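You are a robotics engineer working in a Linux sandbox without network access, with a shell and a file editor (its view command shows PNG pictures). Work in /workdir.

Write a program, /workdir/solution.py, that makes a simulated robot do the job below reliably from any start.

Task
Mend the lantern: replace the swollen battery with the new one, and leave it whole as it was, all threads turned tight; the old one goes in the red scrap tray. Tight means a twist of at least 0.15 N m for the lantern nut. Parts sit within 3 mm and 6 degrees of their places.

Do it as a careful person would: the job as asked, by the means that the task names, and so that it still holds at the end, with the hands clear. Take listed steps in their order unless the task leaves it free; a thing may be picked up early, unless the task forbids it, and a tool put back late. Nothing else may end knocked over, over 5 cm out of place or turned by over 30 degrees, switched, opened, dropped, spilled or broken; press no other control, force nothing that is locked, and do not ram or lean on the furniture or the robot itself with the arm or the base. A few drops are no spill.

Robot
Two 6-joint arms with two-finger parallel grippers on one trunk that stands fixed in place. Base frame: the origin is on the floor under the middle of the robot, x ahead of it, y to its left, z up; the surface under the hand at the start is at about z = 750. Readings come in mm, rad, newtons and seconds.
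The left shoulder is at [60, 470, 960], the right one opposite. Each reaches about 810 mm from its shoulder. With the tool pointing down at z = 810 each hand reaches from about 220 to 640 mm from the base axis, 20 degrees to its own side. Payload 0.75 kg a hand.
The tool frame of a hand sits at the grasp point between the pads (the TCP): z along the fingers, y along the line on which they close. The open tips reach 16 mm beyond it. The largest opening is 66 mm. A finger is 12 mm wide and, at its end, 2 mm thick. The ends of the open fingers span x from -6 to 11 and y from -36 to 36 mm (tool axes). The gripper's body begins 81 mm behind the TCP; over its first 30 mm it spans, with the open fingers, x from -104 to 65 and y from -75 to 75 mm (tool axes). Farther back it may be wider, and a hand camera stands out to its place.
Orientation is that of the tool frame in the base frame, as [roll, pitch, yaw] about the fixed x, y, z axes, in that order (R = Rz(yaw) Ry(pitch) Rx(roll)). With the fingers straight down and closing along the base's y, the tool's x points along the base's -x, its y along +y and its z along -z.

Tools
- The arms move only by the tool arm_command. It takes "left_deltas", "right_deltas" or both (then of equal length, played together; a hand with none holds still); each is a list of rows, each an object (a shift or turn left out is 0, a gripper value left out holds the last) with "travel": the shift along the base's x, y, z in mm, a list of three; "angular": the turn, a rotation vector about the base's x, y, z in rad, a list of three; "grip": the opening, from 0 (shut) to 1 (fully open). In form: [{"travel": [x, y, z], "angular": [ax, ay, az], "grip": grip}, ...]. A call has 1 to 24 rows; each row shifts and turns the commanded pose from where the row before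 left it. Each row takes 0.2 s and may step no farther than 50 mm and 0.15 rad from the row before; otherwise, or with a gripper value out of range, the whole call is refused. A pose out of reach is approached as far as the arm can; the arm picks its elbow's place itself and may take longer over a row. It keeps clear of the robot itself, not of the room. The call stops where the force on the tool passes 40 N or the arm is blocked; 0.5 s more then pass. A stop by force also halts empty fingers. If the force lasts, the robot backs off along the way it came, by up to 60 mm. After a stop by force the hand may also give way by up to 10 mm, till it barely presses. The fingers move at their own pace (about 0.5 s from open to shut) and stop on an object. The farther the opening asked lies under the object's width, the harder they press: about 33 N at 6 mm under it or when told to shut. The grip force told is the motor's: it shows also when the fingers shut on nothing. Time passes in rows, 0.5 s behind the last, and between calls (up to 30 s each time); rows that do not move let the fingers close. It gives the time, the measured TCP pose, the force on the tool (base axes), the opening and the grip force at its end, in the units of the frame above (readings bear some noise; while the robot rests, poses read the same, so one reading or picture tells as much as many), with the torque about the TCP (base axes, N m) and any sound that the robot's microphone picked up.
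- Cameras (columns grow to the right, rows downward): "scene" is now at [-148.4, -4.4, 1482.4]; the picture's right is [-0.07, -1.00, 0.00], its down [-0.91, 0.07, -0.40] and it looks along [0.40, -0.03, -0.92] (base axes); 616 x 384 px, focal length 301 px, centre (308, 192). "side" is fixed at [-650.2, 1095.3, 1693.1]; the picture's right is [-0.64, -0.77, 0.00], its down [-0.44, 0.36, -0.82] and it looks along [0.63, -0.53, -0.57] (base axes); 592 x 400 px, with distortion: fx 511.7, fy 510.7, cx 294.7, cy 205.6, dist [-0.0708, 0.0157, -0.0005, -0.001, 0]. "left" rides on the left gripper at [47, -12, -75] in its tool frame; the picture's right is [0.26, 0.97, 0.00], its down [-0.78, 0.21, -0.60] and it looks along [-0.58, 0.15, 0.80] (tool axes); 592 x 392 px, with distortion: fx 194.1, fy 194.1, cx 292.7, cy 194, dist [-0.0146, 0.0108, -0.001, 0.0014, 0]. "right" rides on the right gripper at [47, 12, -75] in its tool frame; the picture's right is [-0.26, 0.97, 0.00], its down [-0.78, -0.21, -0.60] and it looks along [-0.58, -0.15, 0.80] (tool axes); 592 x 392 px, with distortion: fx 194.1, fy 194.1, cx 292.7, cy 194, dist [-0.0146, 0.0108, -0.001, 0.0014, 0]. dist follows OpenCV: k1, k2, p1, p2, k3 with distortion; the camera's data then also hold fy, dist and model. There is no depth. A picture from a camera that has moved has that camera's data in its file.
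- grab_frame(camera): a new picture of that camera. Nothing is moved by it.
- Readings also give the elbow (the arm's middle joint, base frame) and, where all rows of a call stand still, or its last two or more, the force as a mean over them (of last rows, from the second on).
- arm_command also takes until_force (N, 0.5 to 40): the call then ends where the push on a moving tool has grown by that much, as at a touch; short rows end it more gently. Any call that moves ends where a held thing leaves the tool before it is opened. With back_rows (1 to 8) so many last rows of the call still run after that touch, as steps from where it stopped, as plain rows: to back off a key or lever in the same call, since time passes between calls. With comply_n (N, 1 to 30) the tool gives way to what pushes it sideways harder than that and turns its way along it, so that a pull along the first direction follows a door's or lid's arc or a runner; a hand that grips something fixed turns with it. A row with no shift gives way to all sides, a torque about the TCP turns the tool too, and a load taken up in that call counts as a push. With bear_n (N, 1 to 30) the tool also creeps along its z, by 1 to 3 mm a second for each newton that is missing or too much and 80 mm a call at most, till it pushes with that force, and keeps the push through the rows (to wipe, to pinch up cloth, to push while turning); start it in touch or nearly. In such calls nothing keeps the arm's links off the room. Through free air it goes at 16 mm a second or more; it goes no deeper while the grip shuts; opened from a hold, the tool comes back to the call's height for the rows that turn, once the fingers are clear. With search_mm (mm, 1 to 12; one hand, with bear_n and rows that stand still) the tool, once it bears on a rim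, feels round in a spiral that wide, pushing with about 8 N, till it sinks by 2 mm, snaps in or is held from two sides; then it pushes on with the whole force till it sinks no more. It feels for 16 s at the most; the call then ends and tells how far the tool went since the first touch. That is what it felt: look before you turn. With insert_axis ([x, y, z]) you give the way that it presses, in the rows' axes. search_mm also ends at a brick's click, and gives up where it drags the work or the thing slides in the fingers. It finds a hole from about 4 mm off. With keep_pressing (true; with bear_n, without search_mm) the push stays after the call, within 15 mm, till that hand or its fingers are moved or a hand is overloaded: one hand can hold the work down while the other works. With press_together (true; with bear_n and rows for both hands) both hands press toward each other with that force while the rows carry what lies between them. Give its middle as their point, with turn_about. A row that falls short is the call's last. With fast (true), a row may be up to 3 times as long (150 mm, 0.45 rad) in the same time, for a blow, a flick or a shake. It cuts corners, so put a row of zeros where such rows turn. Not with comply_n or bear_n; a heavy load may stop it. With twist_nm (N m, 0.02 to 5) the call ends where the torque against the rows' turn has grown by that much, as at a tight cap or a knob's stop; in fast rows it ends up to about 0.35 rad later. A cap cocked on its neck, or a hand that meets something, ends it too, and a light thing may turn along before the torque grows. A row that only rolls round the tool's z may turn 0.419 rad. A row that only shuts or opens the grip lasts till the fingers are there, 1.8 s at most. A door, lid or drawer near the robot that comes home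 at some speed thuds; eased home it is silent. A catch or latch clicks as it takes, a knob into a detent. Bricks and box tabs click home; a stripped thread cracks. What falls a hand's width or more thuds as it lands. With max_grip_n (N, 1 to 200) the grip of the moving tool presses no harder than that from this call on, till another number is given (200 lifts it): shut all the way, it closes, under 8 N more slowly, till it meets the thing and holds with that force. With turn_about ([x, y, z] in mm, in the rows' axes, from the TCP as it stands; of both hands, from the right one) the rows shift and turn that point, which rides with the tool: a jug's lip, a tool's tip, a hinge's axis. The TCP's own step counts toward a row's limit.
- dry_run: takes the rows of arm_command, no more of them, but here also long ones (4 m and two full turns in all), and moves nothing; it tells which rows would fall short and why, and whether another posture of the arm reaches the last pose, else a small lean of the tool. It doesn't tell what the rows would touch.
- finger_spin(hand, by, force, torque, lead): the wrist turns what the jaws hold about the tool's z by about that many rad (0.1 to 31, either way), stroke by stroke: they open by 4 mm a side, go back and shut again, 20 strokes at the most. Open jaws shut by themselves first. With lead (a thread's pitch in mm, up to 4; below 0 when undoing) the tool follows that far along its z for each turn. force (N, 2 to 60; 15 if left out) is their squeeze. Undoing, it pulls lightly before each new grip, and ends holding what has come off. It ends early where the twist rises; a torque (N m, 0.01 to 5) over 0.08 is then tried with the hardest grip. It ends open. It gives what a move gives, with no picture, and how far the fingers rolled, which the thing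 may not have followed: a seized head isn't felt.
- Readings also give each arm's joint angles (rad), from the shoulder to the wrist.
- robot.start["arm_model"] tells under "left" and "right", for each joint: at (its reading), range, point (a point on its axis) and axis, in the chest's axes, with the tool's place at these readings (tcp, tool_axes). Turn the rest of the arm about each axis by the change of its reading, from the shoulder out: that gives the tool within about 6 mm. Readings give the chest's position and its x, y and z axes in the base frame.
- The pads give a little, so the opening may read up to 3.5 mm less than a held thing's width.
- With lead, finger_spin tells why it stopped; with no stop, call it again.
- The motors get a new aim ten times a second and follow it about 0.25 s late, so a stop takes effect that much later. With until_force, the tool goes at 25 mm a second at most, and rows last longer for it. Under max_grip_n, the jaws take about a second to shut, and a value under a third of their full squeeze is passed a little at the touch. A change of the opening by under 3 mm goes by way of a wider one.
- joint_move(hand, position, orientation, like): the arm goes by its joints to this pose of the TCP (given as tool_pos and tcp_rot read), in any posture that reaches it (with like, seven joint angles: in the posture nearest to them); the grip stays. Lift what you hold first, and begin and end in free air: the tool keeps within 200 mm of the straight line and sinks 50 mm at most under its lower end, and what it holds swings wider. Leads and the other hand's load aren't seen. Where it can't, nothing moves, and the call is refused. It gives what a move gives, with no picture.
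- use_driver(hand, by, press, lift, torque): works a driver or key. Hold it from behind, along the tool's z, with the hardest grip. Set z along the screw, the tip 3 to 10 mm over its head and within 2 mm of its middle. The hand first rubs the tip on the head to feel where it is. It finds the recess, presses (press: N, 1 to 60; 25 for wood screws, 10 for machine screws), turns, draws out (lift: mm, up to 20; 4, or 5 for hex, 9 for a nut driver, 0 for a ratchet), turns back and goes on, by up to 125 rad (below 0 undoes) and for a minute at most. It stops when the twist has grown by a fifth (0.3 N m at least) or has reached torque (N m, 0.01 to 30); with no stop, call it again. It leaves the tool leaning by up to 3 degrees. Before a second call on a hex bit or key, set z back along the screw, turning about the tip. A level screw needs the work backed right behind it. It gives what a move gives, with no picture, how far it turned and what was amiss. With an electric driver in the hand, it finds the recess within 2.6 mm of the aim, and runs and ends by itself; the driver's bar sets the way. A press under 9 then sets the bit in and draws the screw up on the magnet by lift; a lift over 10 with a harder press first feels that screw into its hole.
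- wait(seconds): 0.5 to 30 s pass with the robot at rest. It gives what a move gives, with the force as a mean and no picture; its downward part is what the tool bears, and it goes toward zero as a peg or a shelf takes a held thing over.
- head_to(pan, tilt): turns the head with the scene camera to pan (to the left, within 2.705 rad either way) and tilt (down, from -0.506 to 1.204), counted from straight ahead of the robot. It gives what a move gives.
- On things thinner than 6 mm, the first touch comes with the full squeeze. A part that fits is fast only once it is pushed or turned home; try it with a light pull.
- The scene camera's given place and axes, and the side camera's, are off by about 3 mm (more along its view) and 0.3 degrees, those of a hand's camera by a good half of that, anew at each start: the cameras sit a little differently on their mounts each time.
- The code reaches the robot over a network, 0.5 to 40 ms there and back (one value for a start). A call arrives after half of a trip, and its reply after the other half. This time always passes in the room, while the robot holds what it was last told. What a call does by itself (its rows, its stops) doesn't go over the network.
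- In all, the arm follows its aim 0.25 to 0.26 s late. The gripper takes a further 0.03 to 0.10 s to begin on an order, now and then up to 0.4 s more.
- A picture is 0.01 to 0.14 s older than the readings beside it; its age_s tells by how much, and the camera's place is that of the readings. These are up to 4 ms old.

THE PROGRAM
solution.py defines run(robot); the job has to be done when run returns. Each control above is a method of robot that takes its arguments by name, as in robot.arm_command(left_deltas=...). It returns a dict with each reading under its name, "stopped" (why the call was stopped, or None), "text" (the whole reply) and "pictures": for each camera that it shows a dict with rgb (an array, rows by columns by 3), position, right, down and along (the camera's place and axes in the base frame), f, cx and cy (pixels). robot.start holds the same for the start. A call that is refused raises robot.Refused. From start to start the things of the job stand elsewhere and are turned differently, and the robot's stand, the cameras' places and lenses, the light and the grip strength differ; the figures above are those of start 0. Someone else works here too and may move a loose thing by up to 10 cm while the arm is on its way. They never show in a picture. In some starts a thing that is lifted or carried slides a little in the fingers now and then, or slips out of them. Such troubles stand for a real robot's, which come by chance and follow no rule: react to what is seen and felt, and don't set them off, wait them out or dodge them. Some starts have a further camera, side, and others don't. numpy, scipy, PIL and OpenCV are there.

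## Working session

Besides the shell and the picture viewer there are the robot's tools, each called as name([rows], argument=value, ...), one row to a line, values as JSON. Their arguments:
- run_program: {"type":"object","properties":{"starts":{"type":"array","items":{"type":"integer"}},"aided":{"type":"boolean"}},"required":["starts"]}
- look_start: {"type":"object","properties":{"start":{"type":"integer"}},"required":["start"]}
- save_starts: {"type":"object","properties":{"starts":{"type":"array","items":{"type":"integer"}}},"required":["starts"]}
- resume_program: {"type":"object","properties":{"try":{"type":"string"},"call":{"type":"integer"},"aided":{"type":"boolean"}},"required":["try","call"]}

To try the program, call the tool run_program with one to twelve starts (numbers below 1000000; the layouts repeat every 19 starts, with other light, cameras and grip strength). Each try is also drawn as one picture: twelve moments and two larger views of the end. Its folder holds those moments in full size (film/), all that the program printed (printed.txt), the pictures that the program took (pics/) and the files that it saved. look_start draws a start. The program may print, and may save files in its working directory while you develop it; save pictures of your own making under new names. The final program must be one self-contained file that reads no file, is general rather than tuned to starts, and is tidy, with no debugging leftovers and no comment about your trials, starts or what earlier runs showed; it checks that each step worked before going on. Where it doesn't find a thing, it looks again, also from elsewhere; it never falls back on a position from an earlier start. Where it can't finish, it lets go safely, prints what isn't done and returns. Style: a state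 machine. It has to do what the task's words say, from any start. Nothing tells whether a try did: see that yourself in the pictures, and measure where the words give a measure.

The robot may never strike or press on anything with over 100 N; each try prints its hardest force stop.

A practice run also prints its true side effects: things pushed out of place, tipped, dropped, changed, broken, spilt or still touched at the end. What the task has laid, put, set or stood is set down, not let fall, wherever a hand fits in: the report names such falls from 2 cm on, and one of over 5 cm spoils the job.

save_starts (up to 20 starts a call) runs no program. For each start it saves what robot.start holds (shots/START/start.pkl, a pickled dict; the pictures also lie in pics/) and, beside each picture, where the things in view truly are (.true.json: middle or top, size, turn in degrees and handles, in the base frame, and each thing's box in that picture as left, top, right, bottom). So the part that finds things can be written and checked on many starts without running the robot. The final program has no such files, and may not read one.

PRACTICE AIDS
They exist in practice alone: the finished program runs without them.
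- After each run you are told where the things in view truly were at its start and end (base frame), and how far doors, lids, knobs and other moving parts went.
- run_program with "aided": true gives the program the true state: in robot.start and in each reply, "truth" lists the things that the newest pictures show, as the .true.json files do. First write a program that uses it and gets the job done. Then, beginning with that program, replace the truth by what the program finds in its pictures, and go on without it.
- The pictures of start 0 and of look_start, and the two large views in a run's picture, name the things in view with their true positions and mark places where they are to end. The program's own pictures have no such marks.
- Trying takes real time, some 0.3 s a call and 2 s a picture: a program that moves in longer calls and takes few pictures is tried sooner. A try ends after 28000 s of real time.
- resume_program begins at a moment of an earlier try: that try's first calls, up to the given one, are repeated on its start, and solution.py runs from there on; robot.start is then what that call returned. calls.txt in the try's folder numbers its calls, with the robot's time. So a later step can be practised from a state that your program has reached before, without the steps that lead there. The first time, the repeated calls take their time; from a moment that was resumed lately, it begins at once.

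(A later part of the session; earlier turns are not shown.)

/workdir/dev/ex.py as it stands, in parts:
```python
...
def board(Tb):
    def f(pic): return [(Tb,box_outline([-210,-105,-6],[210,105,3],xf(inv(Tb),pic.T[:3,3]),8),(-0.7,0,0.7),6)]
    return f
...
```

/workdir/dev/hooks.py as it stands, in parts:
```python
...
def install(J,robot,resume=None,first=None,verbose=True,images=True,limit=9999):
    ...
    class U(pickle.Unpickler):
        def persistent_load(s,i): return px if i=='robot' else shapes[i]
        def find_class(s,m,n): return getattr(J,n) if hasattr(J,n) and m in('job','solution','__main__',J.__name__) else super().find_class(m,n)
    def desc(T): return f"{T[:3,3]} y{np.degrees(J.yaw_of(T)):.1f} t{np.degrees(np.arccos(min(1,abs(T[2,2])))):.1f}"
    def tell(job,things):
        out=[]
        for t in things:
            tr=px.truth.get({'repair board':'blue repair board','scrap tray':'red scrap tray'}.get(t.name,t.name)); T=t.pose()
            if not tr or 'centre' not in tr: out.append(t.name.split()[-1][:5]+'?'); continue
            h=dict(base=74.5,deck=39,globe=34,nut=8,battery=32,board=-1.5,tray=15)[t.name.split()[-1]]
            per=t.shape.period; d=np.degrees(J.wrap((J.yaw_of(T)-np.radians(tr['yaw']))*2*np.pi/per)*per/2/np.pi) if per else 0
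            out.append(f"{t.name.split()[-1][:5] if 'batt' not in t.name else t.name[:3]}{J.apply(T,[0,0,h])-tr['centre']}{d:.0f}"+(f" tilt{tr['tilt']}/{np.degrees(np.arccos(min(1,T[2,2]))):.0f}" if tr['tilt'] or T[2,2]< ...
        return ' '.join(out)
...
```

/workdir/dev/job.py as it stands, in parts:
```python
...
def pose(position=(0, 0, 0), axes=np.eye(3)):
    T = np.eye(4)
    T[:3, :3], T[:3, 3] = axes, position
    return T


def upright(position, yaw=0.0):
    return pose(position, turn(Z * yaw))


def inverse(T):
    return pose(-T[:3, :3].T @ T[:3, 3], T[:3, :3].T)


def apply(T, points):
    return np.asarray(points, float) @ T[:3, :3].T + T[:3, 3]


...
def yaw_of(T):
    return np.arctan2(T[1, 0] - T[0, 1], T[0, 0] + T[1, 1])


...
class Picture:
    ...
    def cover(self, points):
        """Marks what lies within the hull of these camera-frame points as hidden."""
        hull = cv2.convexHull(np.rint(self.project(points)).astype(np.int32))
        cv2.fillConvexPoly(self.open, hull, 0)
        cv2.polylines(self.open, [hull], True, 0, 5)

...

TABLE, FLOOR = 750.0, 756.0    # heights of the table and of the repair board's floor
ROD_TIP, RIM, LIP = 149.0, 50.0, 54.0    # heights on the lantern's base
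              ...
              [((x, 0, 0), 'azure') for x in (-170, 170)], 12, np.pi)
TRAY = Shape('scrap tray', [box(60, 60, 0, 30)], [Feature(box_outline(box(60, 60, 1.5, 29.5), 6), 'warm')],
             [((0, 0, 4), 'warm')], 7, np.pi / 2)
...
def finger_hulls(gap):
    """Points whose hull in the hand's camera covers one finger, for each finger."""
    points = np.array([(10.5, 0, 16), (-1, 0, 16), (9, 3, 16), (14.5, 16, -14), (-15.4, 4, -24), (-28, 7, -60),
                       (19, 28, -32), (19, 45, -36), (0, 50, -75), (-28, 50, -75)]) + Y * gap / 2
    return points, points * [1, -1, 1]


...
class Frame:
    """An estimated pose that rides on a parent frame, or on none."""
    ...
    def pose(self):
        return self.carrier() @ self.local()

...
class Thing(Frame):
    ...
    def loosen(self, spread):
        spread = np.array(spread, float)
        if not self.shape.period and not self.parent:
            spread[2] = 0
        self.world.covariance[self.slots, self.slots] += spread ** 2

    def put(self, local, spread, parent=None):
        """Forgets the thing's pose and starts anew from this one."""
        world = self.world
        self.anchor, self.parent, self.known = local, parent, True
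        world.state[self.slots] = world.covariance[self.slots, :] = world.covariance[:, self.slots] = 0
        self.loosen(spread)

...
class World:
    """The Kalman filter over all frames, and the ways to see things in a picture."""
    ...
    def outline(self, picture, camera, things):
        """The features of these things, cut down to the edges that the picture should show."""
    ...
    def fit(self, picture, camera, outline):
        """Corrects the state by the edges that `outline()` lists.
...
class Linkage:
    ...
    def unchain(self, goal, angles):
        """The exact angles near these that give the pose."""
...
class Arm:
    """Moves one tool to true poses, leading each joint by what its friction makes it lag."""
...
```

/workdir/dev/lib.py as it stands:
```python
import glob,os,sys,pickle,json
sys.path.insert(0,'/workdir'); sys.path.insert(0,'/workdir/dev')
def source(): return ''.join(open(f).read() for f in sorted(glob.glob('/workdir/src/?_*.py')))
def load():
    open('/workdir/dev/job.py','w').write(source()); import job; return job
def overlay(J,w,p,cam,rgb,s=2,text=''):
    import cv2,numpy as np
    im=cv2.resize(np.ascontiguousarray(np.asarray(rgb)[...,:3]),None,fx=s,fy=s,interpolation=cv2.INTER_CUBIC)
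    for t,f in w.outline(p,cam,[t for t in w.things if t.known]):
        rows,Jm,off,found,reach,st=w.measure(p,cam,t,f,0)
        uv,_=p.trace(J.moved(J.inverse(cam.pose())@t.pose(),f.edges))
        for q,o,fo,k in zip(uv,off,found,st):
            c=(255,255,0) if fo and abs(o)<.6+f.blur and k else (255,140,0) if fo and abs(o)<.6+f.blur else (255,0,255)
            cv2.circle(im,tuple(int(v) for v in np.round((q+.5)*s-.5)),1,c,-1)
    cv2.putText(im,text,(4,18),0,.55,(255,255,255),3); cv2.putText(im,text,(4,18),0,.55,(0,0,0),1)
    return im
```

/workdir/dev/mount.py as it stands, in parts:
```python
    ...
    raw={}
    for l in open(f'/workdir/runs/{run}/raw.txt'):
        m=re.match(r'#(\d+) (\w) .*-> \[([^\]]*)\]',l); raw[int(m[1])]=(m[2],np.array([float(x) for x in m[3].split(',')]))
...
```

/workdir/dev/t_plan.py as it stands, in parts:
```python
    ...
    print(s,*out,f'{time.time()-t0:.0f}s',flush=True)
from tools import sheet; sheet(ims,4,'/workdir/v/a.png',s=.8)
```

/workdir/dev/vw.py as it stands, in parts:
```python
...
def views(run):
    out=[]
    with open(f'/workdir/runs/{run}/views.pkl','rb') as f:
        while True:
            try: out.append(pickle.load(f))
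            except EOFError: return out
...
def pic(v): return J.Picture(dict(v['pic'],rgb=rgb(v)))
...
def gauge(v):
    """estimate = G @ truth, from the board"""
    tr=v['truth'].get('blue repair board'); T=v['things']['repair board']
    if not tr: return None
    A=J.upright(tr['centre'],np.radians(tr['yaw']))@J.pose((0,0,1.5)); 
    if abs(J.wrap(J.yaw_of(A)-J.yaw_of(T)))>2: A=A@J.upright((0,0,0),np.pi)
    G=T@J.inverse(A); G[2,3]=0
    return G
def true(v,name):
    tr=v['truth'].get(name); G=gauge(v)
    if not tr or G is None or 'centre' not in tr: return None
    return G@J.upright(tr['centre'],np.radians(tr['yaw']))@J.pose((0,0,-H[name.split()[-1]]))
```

```bash
cd /workdir/dev; cat > joints.py <<'E'
"""true joint errors per view, from pictures fitted to the truth"""
import sys,re
from vw import *
from job import *
np.set_printoptions(linewidth=200,suppress=True,precision=0)
def series(run,side='left'):
    s=int(run.split('start')[1]); raw={}
    for l in open(f'/workdir/runs/{run}/raw.txt'):
        m=re.match(r'#(\d+) (\w) .* j\[([^\]]*)\] g(\S+)',l); raw[int(m[1])]=(m[2],np.array([float(x) for x in m[3].split()])/1000)
    import hooks,glob
    class Rb: start=pickle.load(open(f'/workdir/shots/{s%19}/start.pkl','rb'))
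    out=[]; V=views(run); mount=inverse(V[-3]['tool'])@V[-3]['cam'] if 0 else None
    hv=[v for v in V if v['tool'] is not None and v['n']-1 in raw and raw[v['n']-1][0]==side[0]]
    mount=inverse(hv[-1]['tool'])@hv[-1]['cam']
    for v in hv:
        if 'blue repair board' not in v['truth']: continue
        w=World(); arm=Arm(Rb,w,side); p=pic(v)
        G=gauge(v); cam=Frame(w,inverse(G)@v['cam'],[.015]*3+[5]*3)
        for h in finger_hulls(v['gap']): p.cover(apply(inverse(mount),h))
        for t in w.things:
            n={'repair board':'blue repair board','scrap tray':'red scrap tray'}.get(t.name,t.name); tr=v['truth'].get(n)
            if tr and 'centre' in tr and (t is w.board or t.name in v['things']):
                T=inverse(G)@true(v,n)
                if t.shape.period>4: T=upright(T[:3,3],yaw_of(T))
                t.put(T,[0,0,.005,.4,.4,.3])
        w.board.loosen([0,0,.003,0,0,0])
        share,count=w.fit(p,cam,lambda:w.outline(p,cam,[t for t in w.things if t.known]))
        sd=np.sqrt(np.diag(w.covariance)[cam.slots])
        if share<.6: continue
        q=raw[v['n']-1][1]; T=cam.pose()@inverse(mount)
        out.append((v['n'],q,arm.tool.unchain(T,q)-q,sd,T,v['gap']))
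    return out
if __name__=='__main__':
    import matplotlib; matplotlib.use('Agg'); import matplotlib.pyplot as P
    runs=sys.argv[1:]; f,ax=P.subplots(6,len(runs),figsize=(6*len(runs),11),squeeze=False)
    for c,run in enumerate(runs):
        S=series(run); pickle.dump(S,open(f'/tmp/j_{run}.pkl','wb'))
        for k in range(6):
            sc=ax[k,c].scatter([s[1][5] for s in S],[s[2][k]*1000 for s in S],c=[np.degrees(np.arccos(-s[4][2,2])) for s in S],s=14); ax[k,c].set_title(f'{run} J{k+1} error (mrad) vs roll, colour lean',fontsize=9)
    P.tight_layout(); P.savefig('/workdir/v/a.png',dpi=75)
E
OMP_NUM_THREADS=1 python joints.py 016_start1 016_start2 016_start3 2>&1 | tail -3
```

```text
    import matplotlib; matplotlib.use('Agg'); import matplotlib.pyplot as P
    ^^^^^^^^^^^^^^^^^
ModuleNotFoundError: No module named 'matplotlib'
```

```bash
cd /workdir/src; wc -l *; cat a_geom* b_picture* c_shapes*
```

```text
  177 a_geom.py
   94 b_picture.py
   93 c_shapes.py
  292 d_world.py
  215 e_arm.py
  169 f_plan.py
  292 g_hands.py
  325 h_job.py
 1657 total
"""Mend the lantern: swap its swollen battery for the new one and close it again.

The arms' readings are only roughly true, so one Kalman filter keeps the arms' errors, the cameras'
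mounts and the poses of all things, and every picture corrects it by the edges of known shapes.
A state machine takes the lantern apart, changes the battery and puts it together again.
Lengths are in mm, angles in rad, poses are 4 x 4 matrices in the robot's base frame.
"""
from collections import Counter, namedtuple
from contextlib import suppress

import cv2
import numpy as np
from scipy.ndimage import gaussian_filter1d
from scipy.spatial import ConvexHull, cKDTree
from scipy.spatial.transform import Rotation

# ---------------------------------------------------------------------------------------- geometry

X, Y, Z = np.eye(3)
DOWN = np.diag([-1.0, 1.0, -1.0])


def unit(v):
    return v / np.maximum(np.linalg.norm(v, axis=-1, keepdims=True), 1e-12)


def wrap(angle):
    return (angle + np.pi) % (2 * np.pi) - np.pi


def turn(vector):
    return cv2.Rodrigues(np.asarray(vector, float))[0]


def turn_of(matrix):
    return Rotation.from_matrix(matrix[:3, :3]).as_rotvec()


def pose(position=(0, 0, 0), axes=np.eye(3)):
    T = np.eye(4)
    T[:3, :3], T[:3, 3] = axes, position
    return T


def upright(position, yaw=0.0):
    return pose(position, turn(Z * yaw))


def inverse(T):
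    return pose(-T[:3, :3].T @ T[:3, 3], T[:3, :3].T)


def apply(T, points):
    return np.asarray(points, float) @ T[:3, :3].T + T[:3, 3]


def shifted(T, by):
    return pose(T[:3, 3] + by, T[:3, :3])


def raised(T, by):
    return shifted(T, Z * by)


def yaw_of(T):
    return np.arctan2(T[1, 0] - T[0, 1], T[0, 0] + T[1, 1])


def apart(A, B):
    """Level distance between two poses."""
    return np.linalg.norm(A[:2, 3] - B[:2, 3])


def nearest_rotation(matrix):
    u, _, v = np.linalg.svd(matrix)
    return u @ v


class Block:
    """A box, or the upright cylinder that fills it."""

    def __init__(self, low, high, is_round=False):
        self.low, self.high, self.is_round = np.array(low, float), np.array(high, float), is_round
        self.middle, self.half = (self.low + self.high) / 2, (self.high - self.low) / 2

    def distance(self, points):
        d = np.abs(points - self.middle)
        if self.is_round:
            d = np.column_stack([np.hypot(d[:, 0], d[:, 1]) - self.half[0], d[:, 2] - self.half[2]])
        else:
            d = d - self.half
        return np.linalg.norm(np.maximum(d, 0), axis=1) + np.minimum(d.max(1), 0)

    def entry(self, eye, points):
        """Where each sight line enters the block (0 at the eye, 1 at the point), or infinity."""
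        ray = points - eye
        ray = np.where(np.abs(ray) < 1e-9, 1e-9, ray)
        a, b = (self.low - eye) / ray, (self.high - eye) / ray
        near, far = np.minimum(a, b), np.maximum(a, b)
        if self.is_round:
            off, square = eye[:2] - self.middle[:2], (ray[:, :2] ** 2).sum(1)
            mid = -ray[:, :2] @ off / square
            room = mid ** 2 - (off @ off - self.half[0] ** 2) / square
            half = np.sign(room) * np.sqrt(np.abs(room))
            near[:, :2], far[:, :2] = (mid - half)[:, None], (mid + half)[:, None]
        near, far = near.max(1), far.min(1)
        return np.where((near < far) & (far > 0), near, np.inf)

    def skin(self, step=9.0):
        """Points spread over the block's surface."""
        counts = np.ceil(2 * self.half / step).astype(int) + 1
        grid = np.stack(np.meshgrid(*[np.linspace(-1, 1, n) for n in counts]), -1).reshape(-1, 3)
        grid = grid[np.abs(grid).max(1) > 0.999]
        if self.is_round:
            grid[:, :2] = unit(grid[:, :2]) * np.abs(grid[:, :2]).max(1, keepdims=True)
        return self.middle + grid * self.half


def room(solids, T, points):
    """The least distance between these solids at pose T and the points."""
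    local = apply(inverse(T), points)
    local = local[np.abs(local[:, :2]).max(1) < 135]
    return min(solid.distance(local).min(initial=100) for solid in solids)


def box(half_x, half_y, bottom, top):
    return Block((-half_x, -half_y, bottom), (half_x, half_y, top))


def drum(radius, bottom, top):
    return Block((-radius, -radius, bottom), (radius, radius, top), is_round=True)


# Edges are rows of five vectors: a point, the edge's direction, the way out of the shape, and the
# normals of the two faces that meet there. An edge shows where just one of them faces the eye.

def line(a, b, out, face, other_face=(0, 0, 0), step=3.0):
    a, b = np.array(a, float), np.array(b, float)
    count = max(3, round(np.linalg.norm(b - a) / step))
    share = (np.arange(count)[:, None] + 1) / (count + 1)
    rest = np.array([unit(b - a), out, face, other_face], float)
    return np.concatenate([(a + (b - a) * share)[:, None], np.tile(rest, (count, 1, 1))], 1)


def box_outline(block, step=3.0):
    lines = []
    for k in range(3):
        along, u, v = np.roll(np.eye(3), -k, 0)
        for m, n in ((u, v), (u, -v), (-u, v), (-u, -v)):
            corner = block.middle + (m + n) * block.half
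            lines.append(line(corner - along * block.half, corner + along * block.half, m + n, m, n, step))
    return np.concatenate(lines)


def ring(radius, height, face=Z, wall=False, count=36):
    angle = np.arange(count) * 2 * np.pi / count
    out = np.column_stack([np.cos(angle), np.sin(angle), 0 * angle])
    face = np.tile(face, (count, 1))
    return np.stack([out * radius + Z * height, np.cross(Z, out), out + face * wall, face, out * wall], 1)


def drum_outline(radius, bottom, top, count=36):
    return np.concatenate([ring(radius, top, Z, True, count), ring(radius, bottom, -Z, True, count)])


def patch(middle, u, v):
    """The border of a flat rectangular mark with half sides u and v; it faces along u x v."""
    middle, u, v = np.array([middle, u, v], float)
    face = unit(np.cross(u, v))
    return np.concatenate([line(middle + a - b, middle + a + b, unit(a), face, step=2.0)
                           for a, b in ((u, v), (-u, v), (v, u), (-v, u))])


def moved(T, edges):
    edges = edges @ T[:3, :3].T
    edges[:, 0] += T[:3, 3]
    return edges


# ---------------------------------------------------------------------------------------- pictures

# A channel's least value on the colour that it tells, and its least fall at an edge: outright and as a share.
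Channel = namedtuple('Channel', 'level step share', defaults=(0, 0.45))
CHANNELS = dict(green=Channel(5, 11), warm=Channel(22, 25), azure=Channel(35, 25), blue=Channel(25, 18),
                light=Channel(50, 22, 0.2), dark=Channel(180))


class Picture:
    """One camera picture, split into the colour channels that the shapes are told by."""

    def __init__(self, data):
        r, g, b = np.moveaxis(np.asarray(data['rgb'], np.float32)[..., :3], -1, 0)
        self.channels = dict(green=g - (r + b) / 2, warm=r - 0.6 * g - 0.4 * b, azure=b - r, blue=b - g,
                             light=(r + g + b) / 3, dark=255 - (r + g + b) / 3)
        self.height, self.width = r.shape
        self.given = pose(data['position'],
                          nearest_rotation(np.column_stack([data['right'], data['down'], data['along']])))
        self.focal = np.array([data['f'], data.get('fy', data['f'])])
        self.centre = np.array([data['cx'], data['cy']]) - 0.5
        self.distortion = np.array(data.get('dist', np.zeros(5)), float)
        self.open = np.zeros(r.shape, np.uint8)
        self.open[3:-3, 3:-3] = 1

    def project(self, points):
        """Pixels of points that are given in the camera's own frame."""
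        flat = np.clip(points[..., :2] / np.maximum(points[..., 2:], 1.0), -3, 3)
        x, y = flat[..., 0], flat[..., 1]
        k1, k2, p1, p2, k3 = self.distortion
        rr = x * x + y * y
        gain = 1 + rr * (k1 + rr * (k2 + rr * k3))
        bent = np.stack([x * gain + 2 * p1 * x * y + p2 * (rr + 2 * x * x),
                         y * gain + 2 * p2 * x * y + p1 * (rr + 2 * y * y)], -1)
        return bent * self.focal + self.centre

    def read(self, image, pixels):
        column = np.clip(np.rint(pixels[..., 0]), 0, self.width - 1).astype(int)
        row = np.clip(np.rint(pixels[..., 1]), 0, self.height - 1).astype(int)
        return image[row, column]

    def shows(self, pixels):
        return self.read(self.open, pixels) > 0

    def cover(self, points):
        """Marks what lies within the hull of these camera-frame points as hidden."""
        hull = cv2.convexHull(np.rint(self.project(points)).astype(np.int32))
        cv2.fillConvexPoly(self.open, hull, 0)
        cv2.polylines(self.open, [hull], True, 0, 5)

    def trace(self, edges):
        """Pixels and outward pixel normals of camera-frame edges."""
        pixels = self.project(edges[..., 0, :])
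        along = unit(self.project(edges[..., 0, :] + 0.05 * edges[..., 1, :]) - pixels)
        normals = along[..., ::-1] * [1, -1]
        out = self.project(edges[..., 0, :] + 0.05 * edges[..., 2, :]) - pixels
        return pixels, normals * np.where((out * normals).sum(-1, keepdims=True) < 0, -1, 1)

    def find_edges(self, feature, pixels, normals, reach):
        """How far along each normal the feature's colour step lies, and whether there is one."""
        offsets = np.arange(-np.ceil(reach.max()) - 3, np.ceil(reach.max()) + 3.1, 0.5)
        profile = 0
        for side in (-1, 0, 1):
            at = (pixels + side * normals[:, ::-1] * [1, -1])[:, None] + offsets[:, None] * normals[:, None]
            profile += cv2.remap(self.channels[feature.channel], at.astype(np.float32), None,
                                 cv2.INTER_LINEAR, borderMode=cv2.BORDER_REPLICATE) / 3
        slope = -2 * feature.sign * gaussian_filter1d(profile, 1.2, axis=1, order=1)
        peak = (slope >= np.roll(slope, 1, 1)) & (slope > np.roll(slope, -1, 1))
        far = np.abs(offsets) / reach[:, None]
        merit = np.where(peak & (far <= 1), slope * np.exp(-0.5 * far ** 2), 0)
        rows, best = np.arange(len(pixels)), np.clip(merit.argmax(1), 1, len(offsets) - 2)
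        a, b, c = (slope[rows, best + k] for k in (-1, 0, 1))
        found = (merit[rows, best] > 0) & (b > CHANNELS[feature.channel].step / 4)
        return offsets[best] + 0.25 * (a - c) / np.minimum(a - 2 * b + c, -1e-6), found

    def has_step(self, feature, pixels, normals, span):
        """Whether the feature's colour lies `span` pixels to one side of each edge and not to the other."""
        image, step = self.channels[feature.channel], normals * (feature.sign * span)[..., None]
        high, low = self.read(image, pixels - step), self.read(image, pixels + step)
        channel = CHANNELS[feature.channel]
        return (high > channel.level) & (high - low > np.maximum(channel.step, channel.share * high))

    def support(self, feature, T, shifts, grain):
        """How many of a feature's edges show and should show, at its camera-frame pose T plus each shift."""
        edges = np.repeat(moved(T, feature.edges)[None], len(shifts), 0).astype(np.float32)
        edges[:, :, 0] += shifts[:, None]
        facing = np.einsum('ijk,ijlk->ijl', edges[:, :, 0], edges[:, :, 3:]) < 0
        which, _ = chosen = np.nonzero(facing[..., 0] != facing[..., 1])
        edges = edges[chosen]
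        pixels, normals = self.trace(edges)
        shown = self.shows(pixels)
        hit = self.has_step(feature, pixels, normals, np.maximum(0.8 * grain * self.focal[0] / edges[:, 0, 2], 1.3))
        return np.array([np.bincount(which, counted, len(shifts)) for counted in (shown & hit, shown)])


# ------------------------------------------------------------------------------------------ shapes

# A feature's channel is higher inside its edges than outside (sign 1) or lower (sign -1). `blur` is
# how well its edges are defined, in pixels. `against` names the only background that it shows on.
Feature = namedtuple('Feature', 'edges channel sign blur against', defaults=(1, 0.4, None))

# Standard deviations of a pose: three turns, then three shifts, in the axes of what it rides on.
SLIDING = np.array([0, 0, 0.04, 3, 3, 0])
SEATED = np.array([0.002, 0.002, 0.008, 0.3, 0.3, 0.2])
GRIPPED = np.array([0.012, 0.04, 0.03, 1.5, 0.7, 1.5])

# The TCP's height over a thing's foot, the gaps when it is held and the gap when it is let go, the
# tool's yaws against the thing (the better ones first), the lean that gives its camera the best view,
# and how much the thing may shift as it is gripped.
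Grip = namedtuple('Grip', 'height widths opening yaws lean play', defaults=(0.0, GRIPPED))

# A shape's origin is the middle of its foot. `marks` are points with the channel that is high there,
# `grain` the step for searching it and `period` the turn after which it looks the same (0: round).
Shape = namedtuple('Shape', 'name solids features marks grain period grip', defaults=(None,))

TABLE, FLOOR = 750.0, 756.0    # heights of the table and of the repair board's floor
ROD_TIP, RIM, LIP = 149.0, 50.0, 54.0    # heights on the lantern's base
ALL_ROUND = np.arange(16) * np.pi / 8


def terminal(y, channel):
    return Feature(patch((0, y, 62.2), X * 8.4, Y * 5.3), channel)


def labels(x):
    return Feature(np.concatenate([patch((side * x, 0, 37.5), side * Y * 13.2, Z * 12.6) for side in (1, -1)]), 'light')


BOARD = Shape('repair board', [], [Feature(box_outline(box(210, 105, -5.5, 3.8), 8), 'azure')],
              [((x, 0, 0), 'azure') for x in (-170, 170)], 12, np.pi)
TRAY = Shape('scrap tray', [box(60, 60, 0, 30)], [Feature(box_outline(box(60, 60, 1.5, 29.5), 6), 'warm')],
             [((0, 0, 4), 'warm')], 7, np.pi / 2)
BASE = Shape('lantern base', [box(50, 29, 0, RIM), box(46, 24.8, RIM, LIP), drum(3, RIM, ROD_TIP)],
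             [Feature(box_outline(box(49.8, 29, 4.7, 50.7)), 'green', against='no green'),
              Feature(box_outline(box(46, 24.8, 50.7, LIP)), 'green', -1, 0.6, 'lantern base')],
             [((x, 0, RIM), 'green') for x in (-48, 48)], 3, np.pi)
DECK = Shape('lantern deck', [box(50, 29, 0, 24), drum(24.5, 24, 26.4), drum(11, 26, 78)],
             [Feature(box_outline(box(50, 29, 0, 24)), 'green', against='no green'),
              Feature(drum_outline(24.5, 24, 26.4), 'green', -1, 0.6),
              Feature(ring(3.7, 78, count=16), 'light', -1)],
             [((x, 0, 24), 'green') for x in (-40, 40)], 4, np.pi,
             Grip(72, [20], 38, [side * np.pi / 2 + skew for skew in (0, -0.3, 0.3) for side in (1, -1)], -0.4))
GLOBE = Shape('lantern globe', [drum(27.5, 0, 60), drum(29, 60, 65.4), drum(14, 65, 67.5)],
              [Feature(drum_outline(29, 60.3, 65.4, 48), 'green', against='no green'),
               Feature(ring(3.5, 68, count=16), 'green', -1)],
              [((x, 0, 67), 'green') for x in (-20, 20)], 3, 0, Grip(65, [55.5], 66, ALL_ROUND))
NUT = Shape('lantern nut', [drum(13.5, 0, 16)],
            [Feature(drum_outline(13.1, 1.5, 16.4, 47), 'warm', blur=0.9),
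             Feature(ring(3.1, 16, count=16), 'light', -1)],
            [((0, 8, 16), 'warm')], 2, 0, Grip(18.5, [26.5], 38, ALL_ROUND, 0.0, GRIPPED * [0.2, 0.1, 0, 1, 1, 1]))
NEW = Shape('new battery', [box(11, 17, 0, 62)],
            [Feature(box_outline(box(10.6, 16.6, 0, 61.8)), 'azure', -1, against=BOARD.name),
             terminal(-10.1, 'warm'), terminal(10.1, 'blue'), labels(11.2)],
            [((0, -10.1, 62), 'warm'), ((0, 0, 8), 'dark')], 2.5, 2 * np.pi,
            Grip(67, [33, 21], 43, (0, np.pi, np.pi / 2, -np.pi / 2), -0.2))
OLD = Shape('swollen battery', [box(9.5, 15.6, 0, 62), box(12.5, 14, 6, 56)],
            [Feature(box_outline(box(9.5, 15.6, 0, 62)), 'azure', -1, 0.9, BOARD.name),
             Feature(box_outline(box(9.5, 15.6, 0, 62)), 'warm', -1, 0.9, TRAY.name),
             terminal(-10.1, 'warm'), labels(12.9)],
            NEW.marks, 2.5, 2 * np.pi, NEW.grip)


def finger_edges(gap):
    """The straight parts of both fingers' outlines, as the hand's camera sees them."""
    h, lines = gap / 2, []
    for side in ([1, 1, 1], [1, -1, 1]):
        for a, b, out in (((9, h + 3.6, 13.6), (14, h + 14.6, -11), X),
                          ((-2.2, h + 0.3, 12.8), (-15.4, h + 3.95, -24), -Y),
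                          ((9.5, h + 0.05, 16), (0, h, 16), -Y)):
            lines.append(line(a, b, out, -Z, step=2.0) * side)
    return np.concatenate(lines)


def finger_hulls(gap):
    """Points whose hull in the hand's camera covers one finger, for each finger."""
    points = np.array([(10.5, 0, 16), (-1, 0, 16), (9, 3, 16), (14.5, 16, -14), (-15.4, 4, -24), (-28, 7, -60),
                       (19, 28, -32), (19, 45, -36), (0, 50, -75), (-28, 50, -75)]) + Y * gap / 2
    return points, points * [1, -1, 1]


def gripper_solids(gap):
    solids = [Block((-104, -75, -260), (65, 75, -81)), Block((30, -35, -81), (65, 35, -68))]
    for low, high in (((-6, 0, 0), (12, 9, 16)), ((-14, 0, -20), (16, 20, 0)), ((-36, 0, -81), (28, 42, -20))):
        low, high = np.array([low, high]) + Y * gap / 2
        solids += [Block(low, high), Block((low[0], -high[1], low[2]), (high[0], -low[1], high[2]))]
    return solids
```

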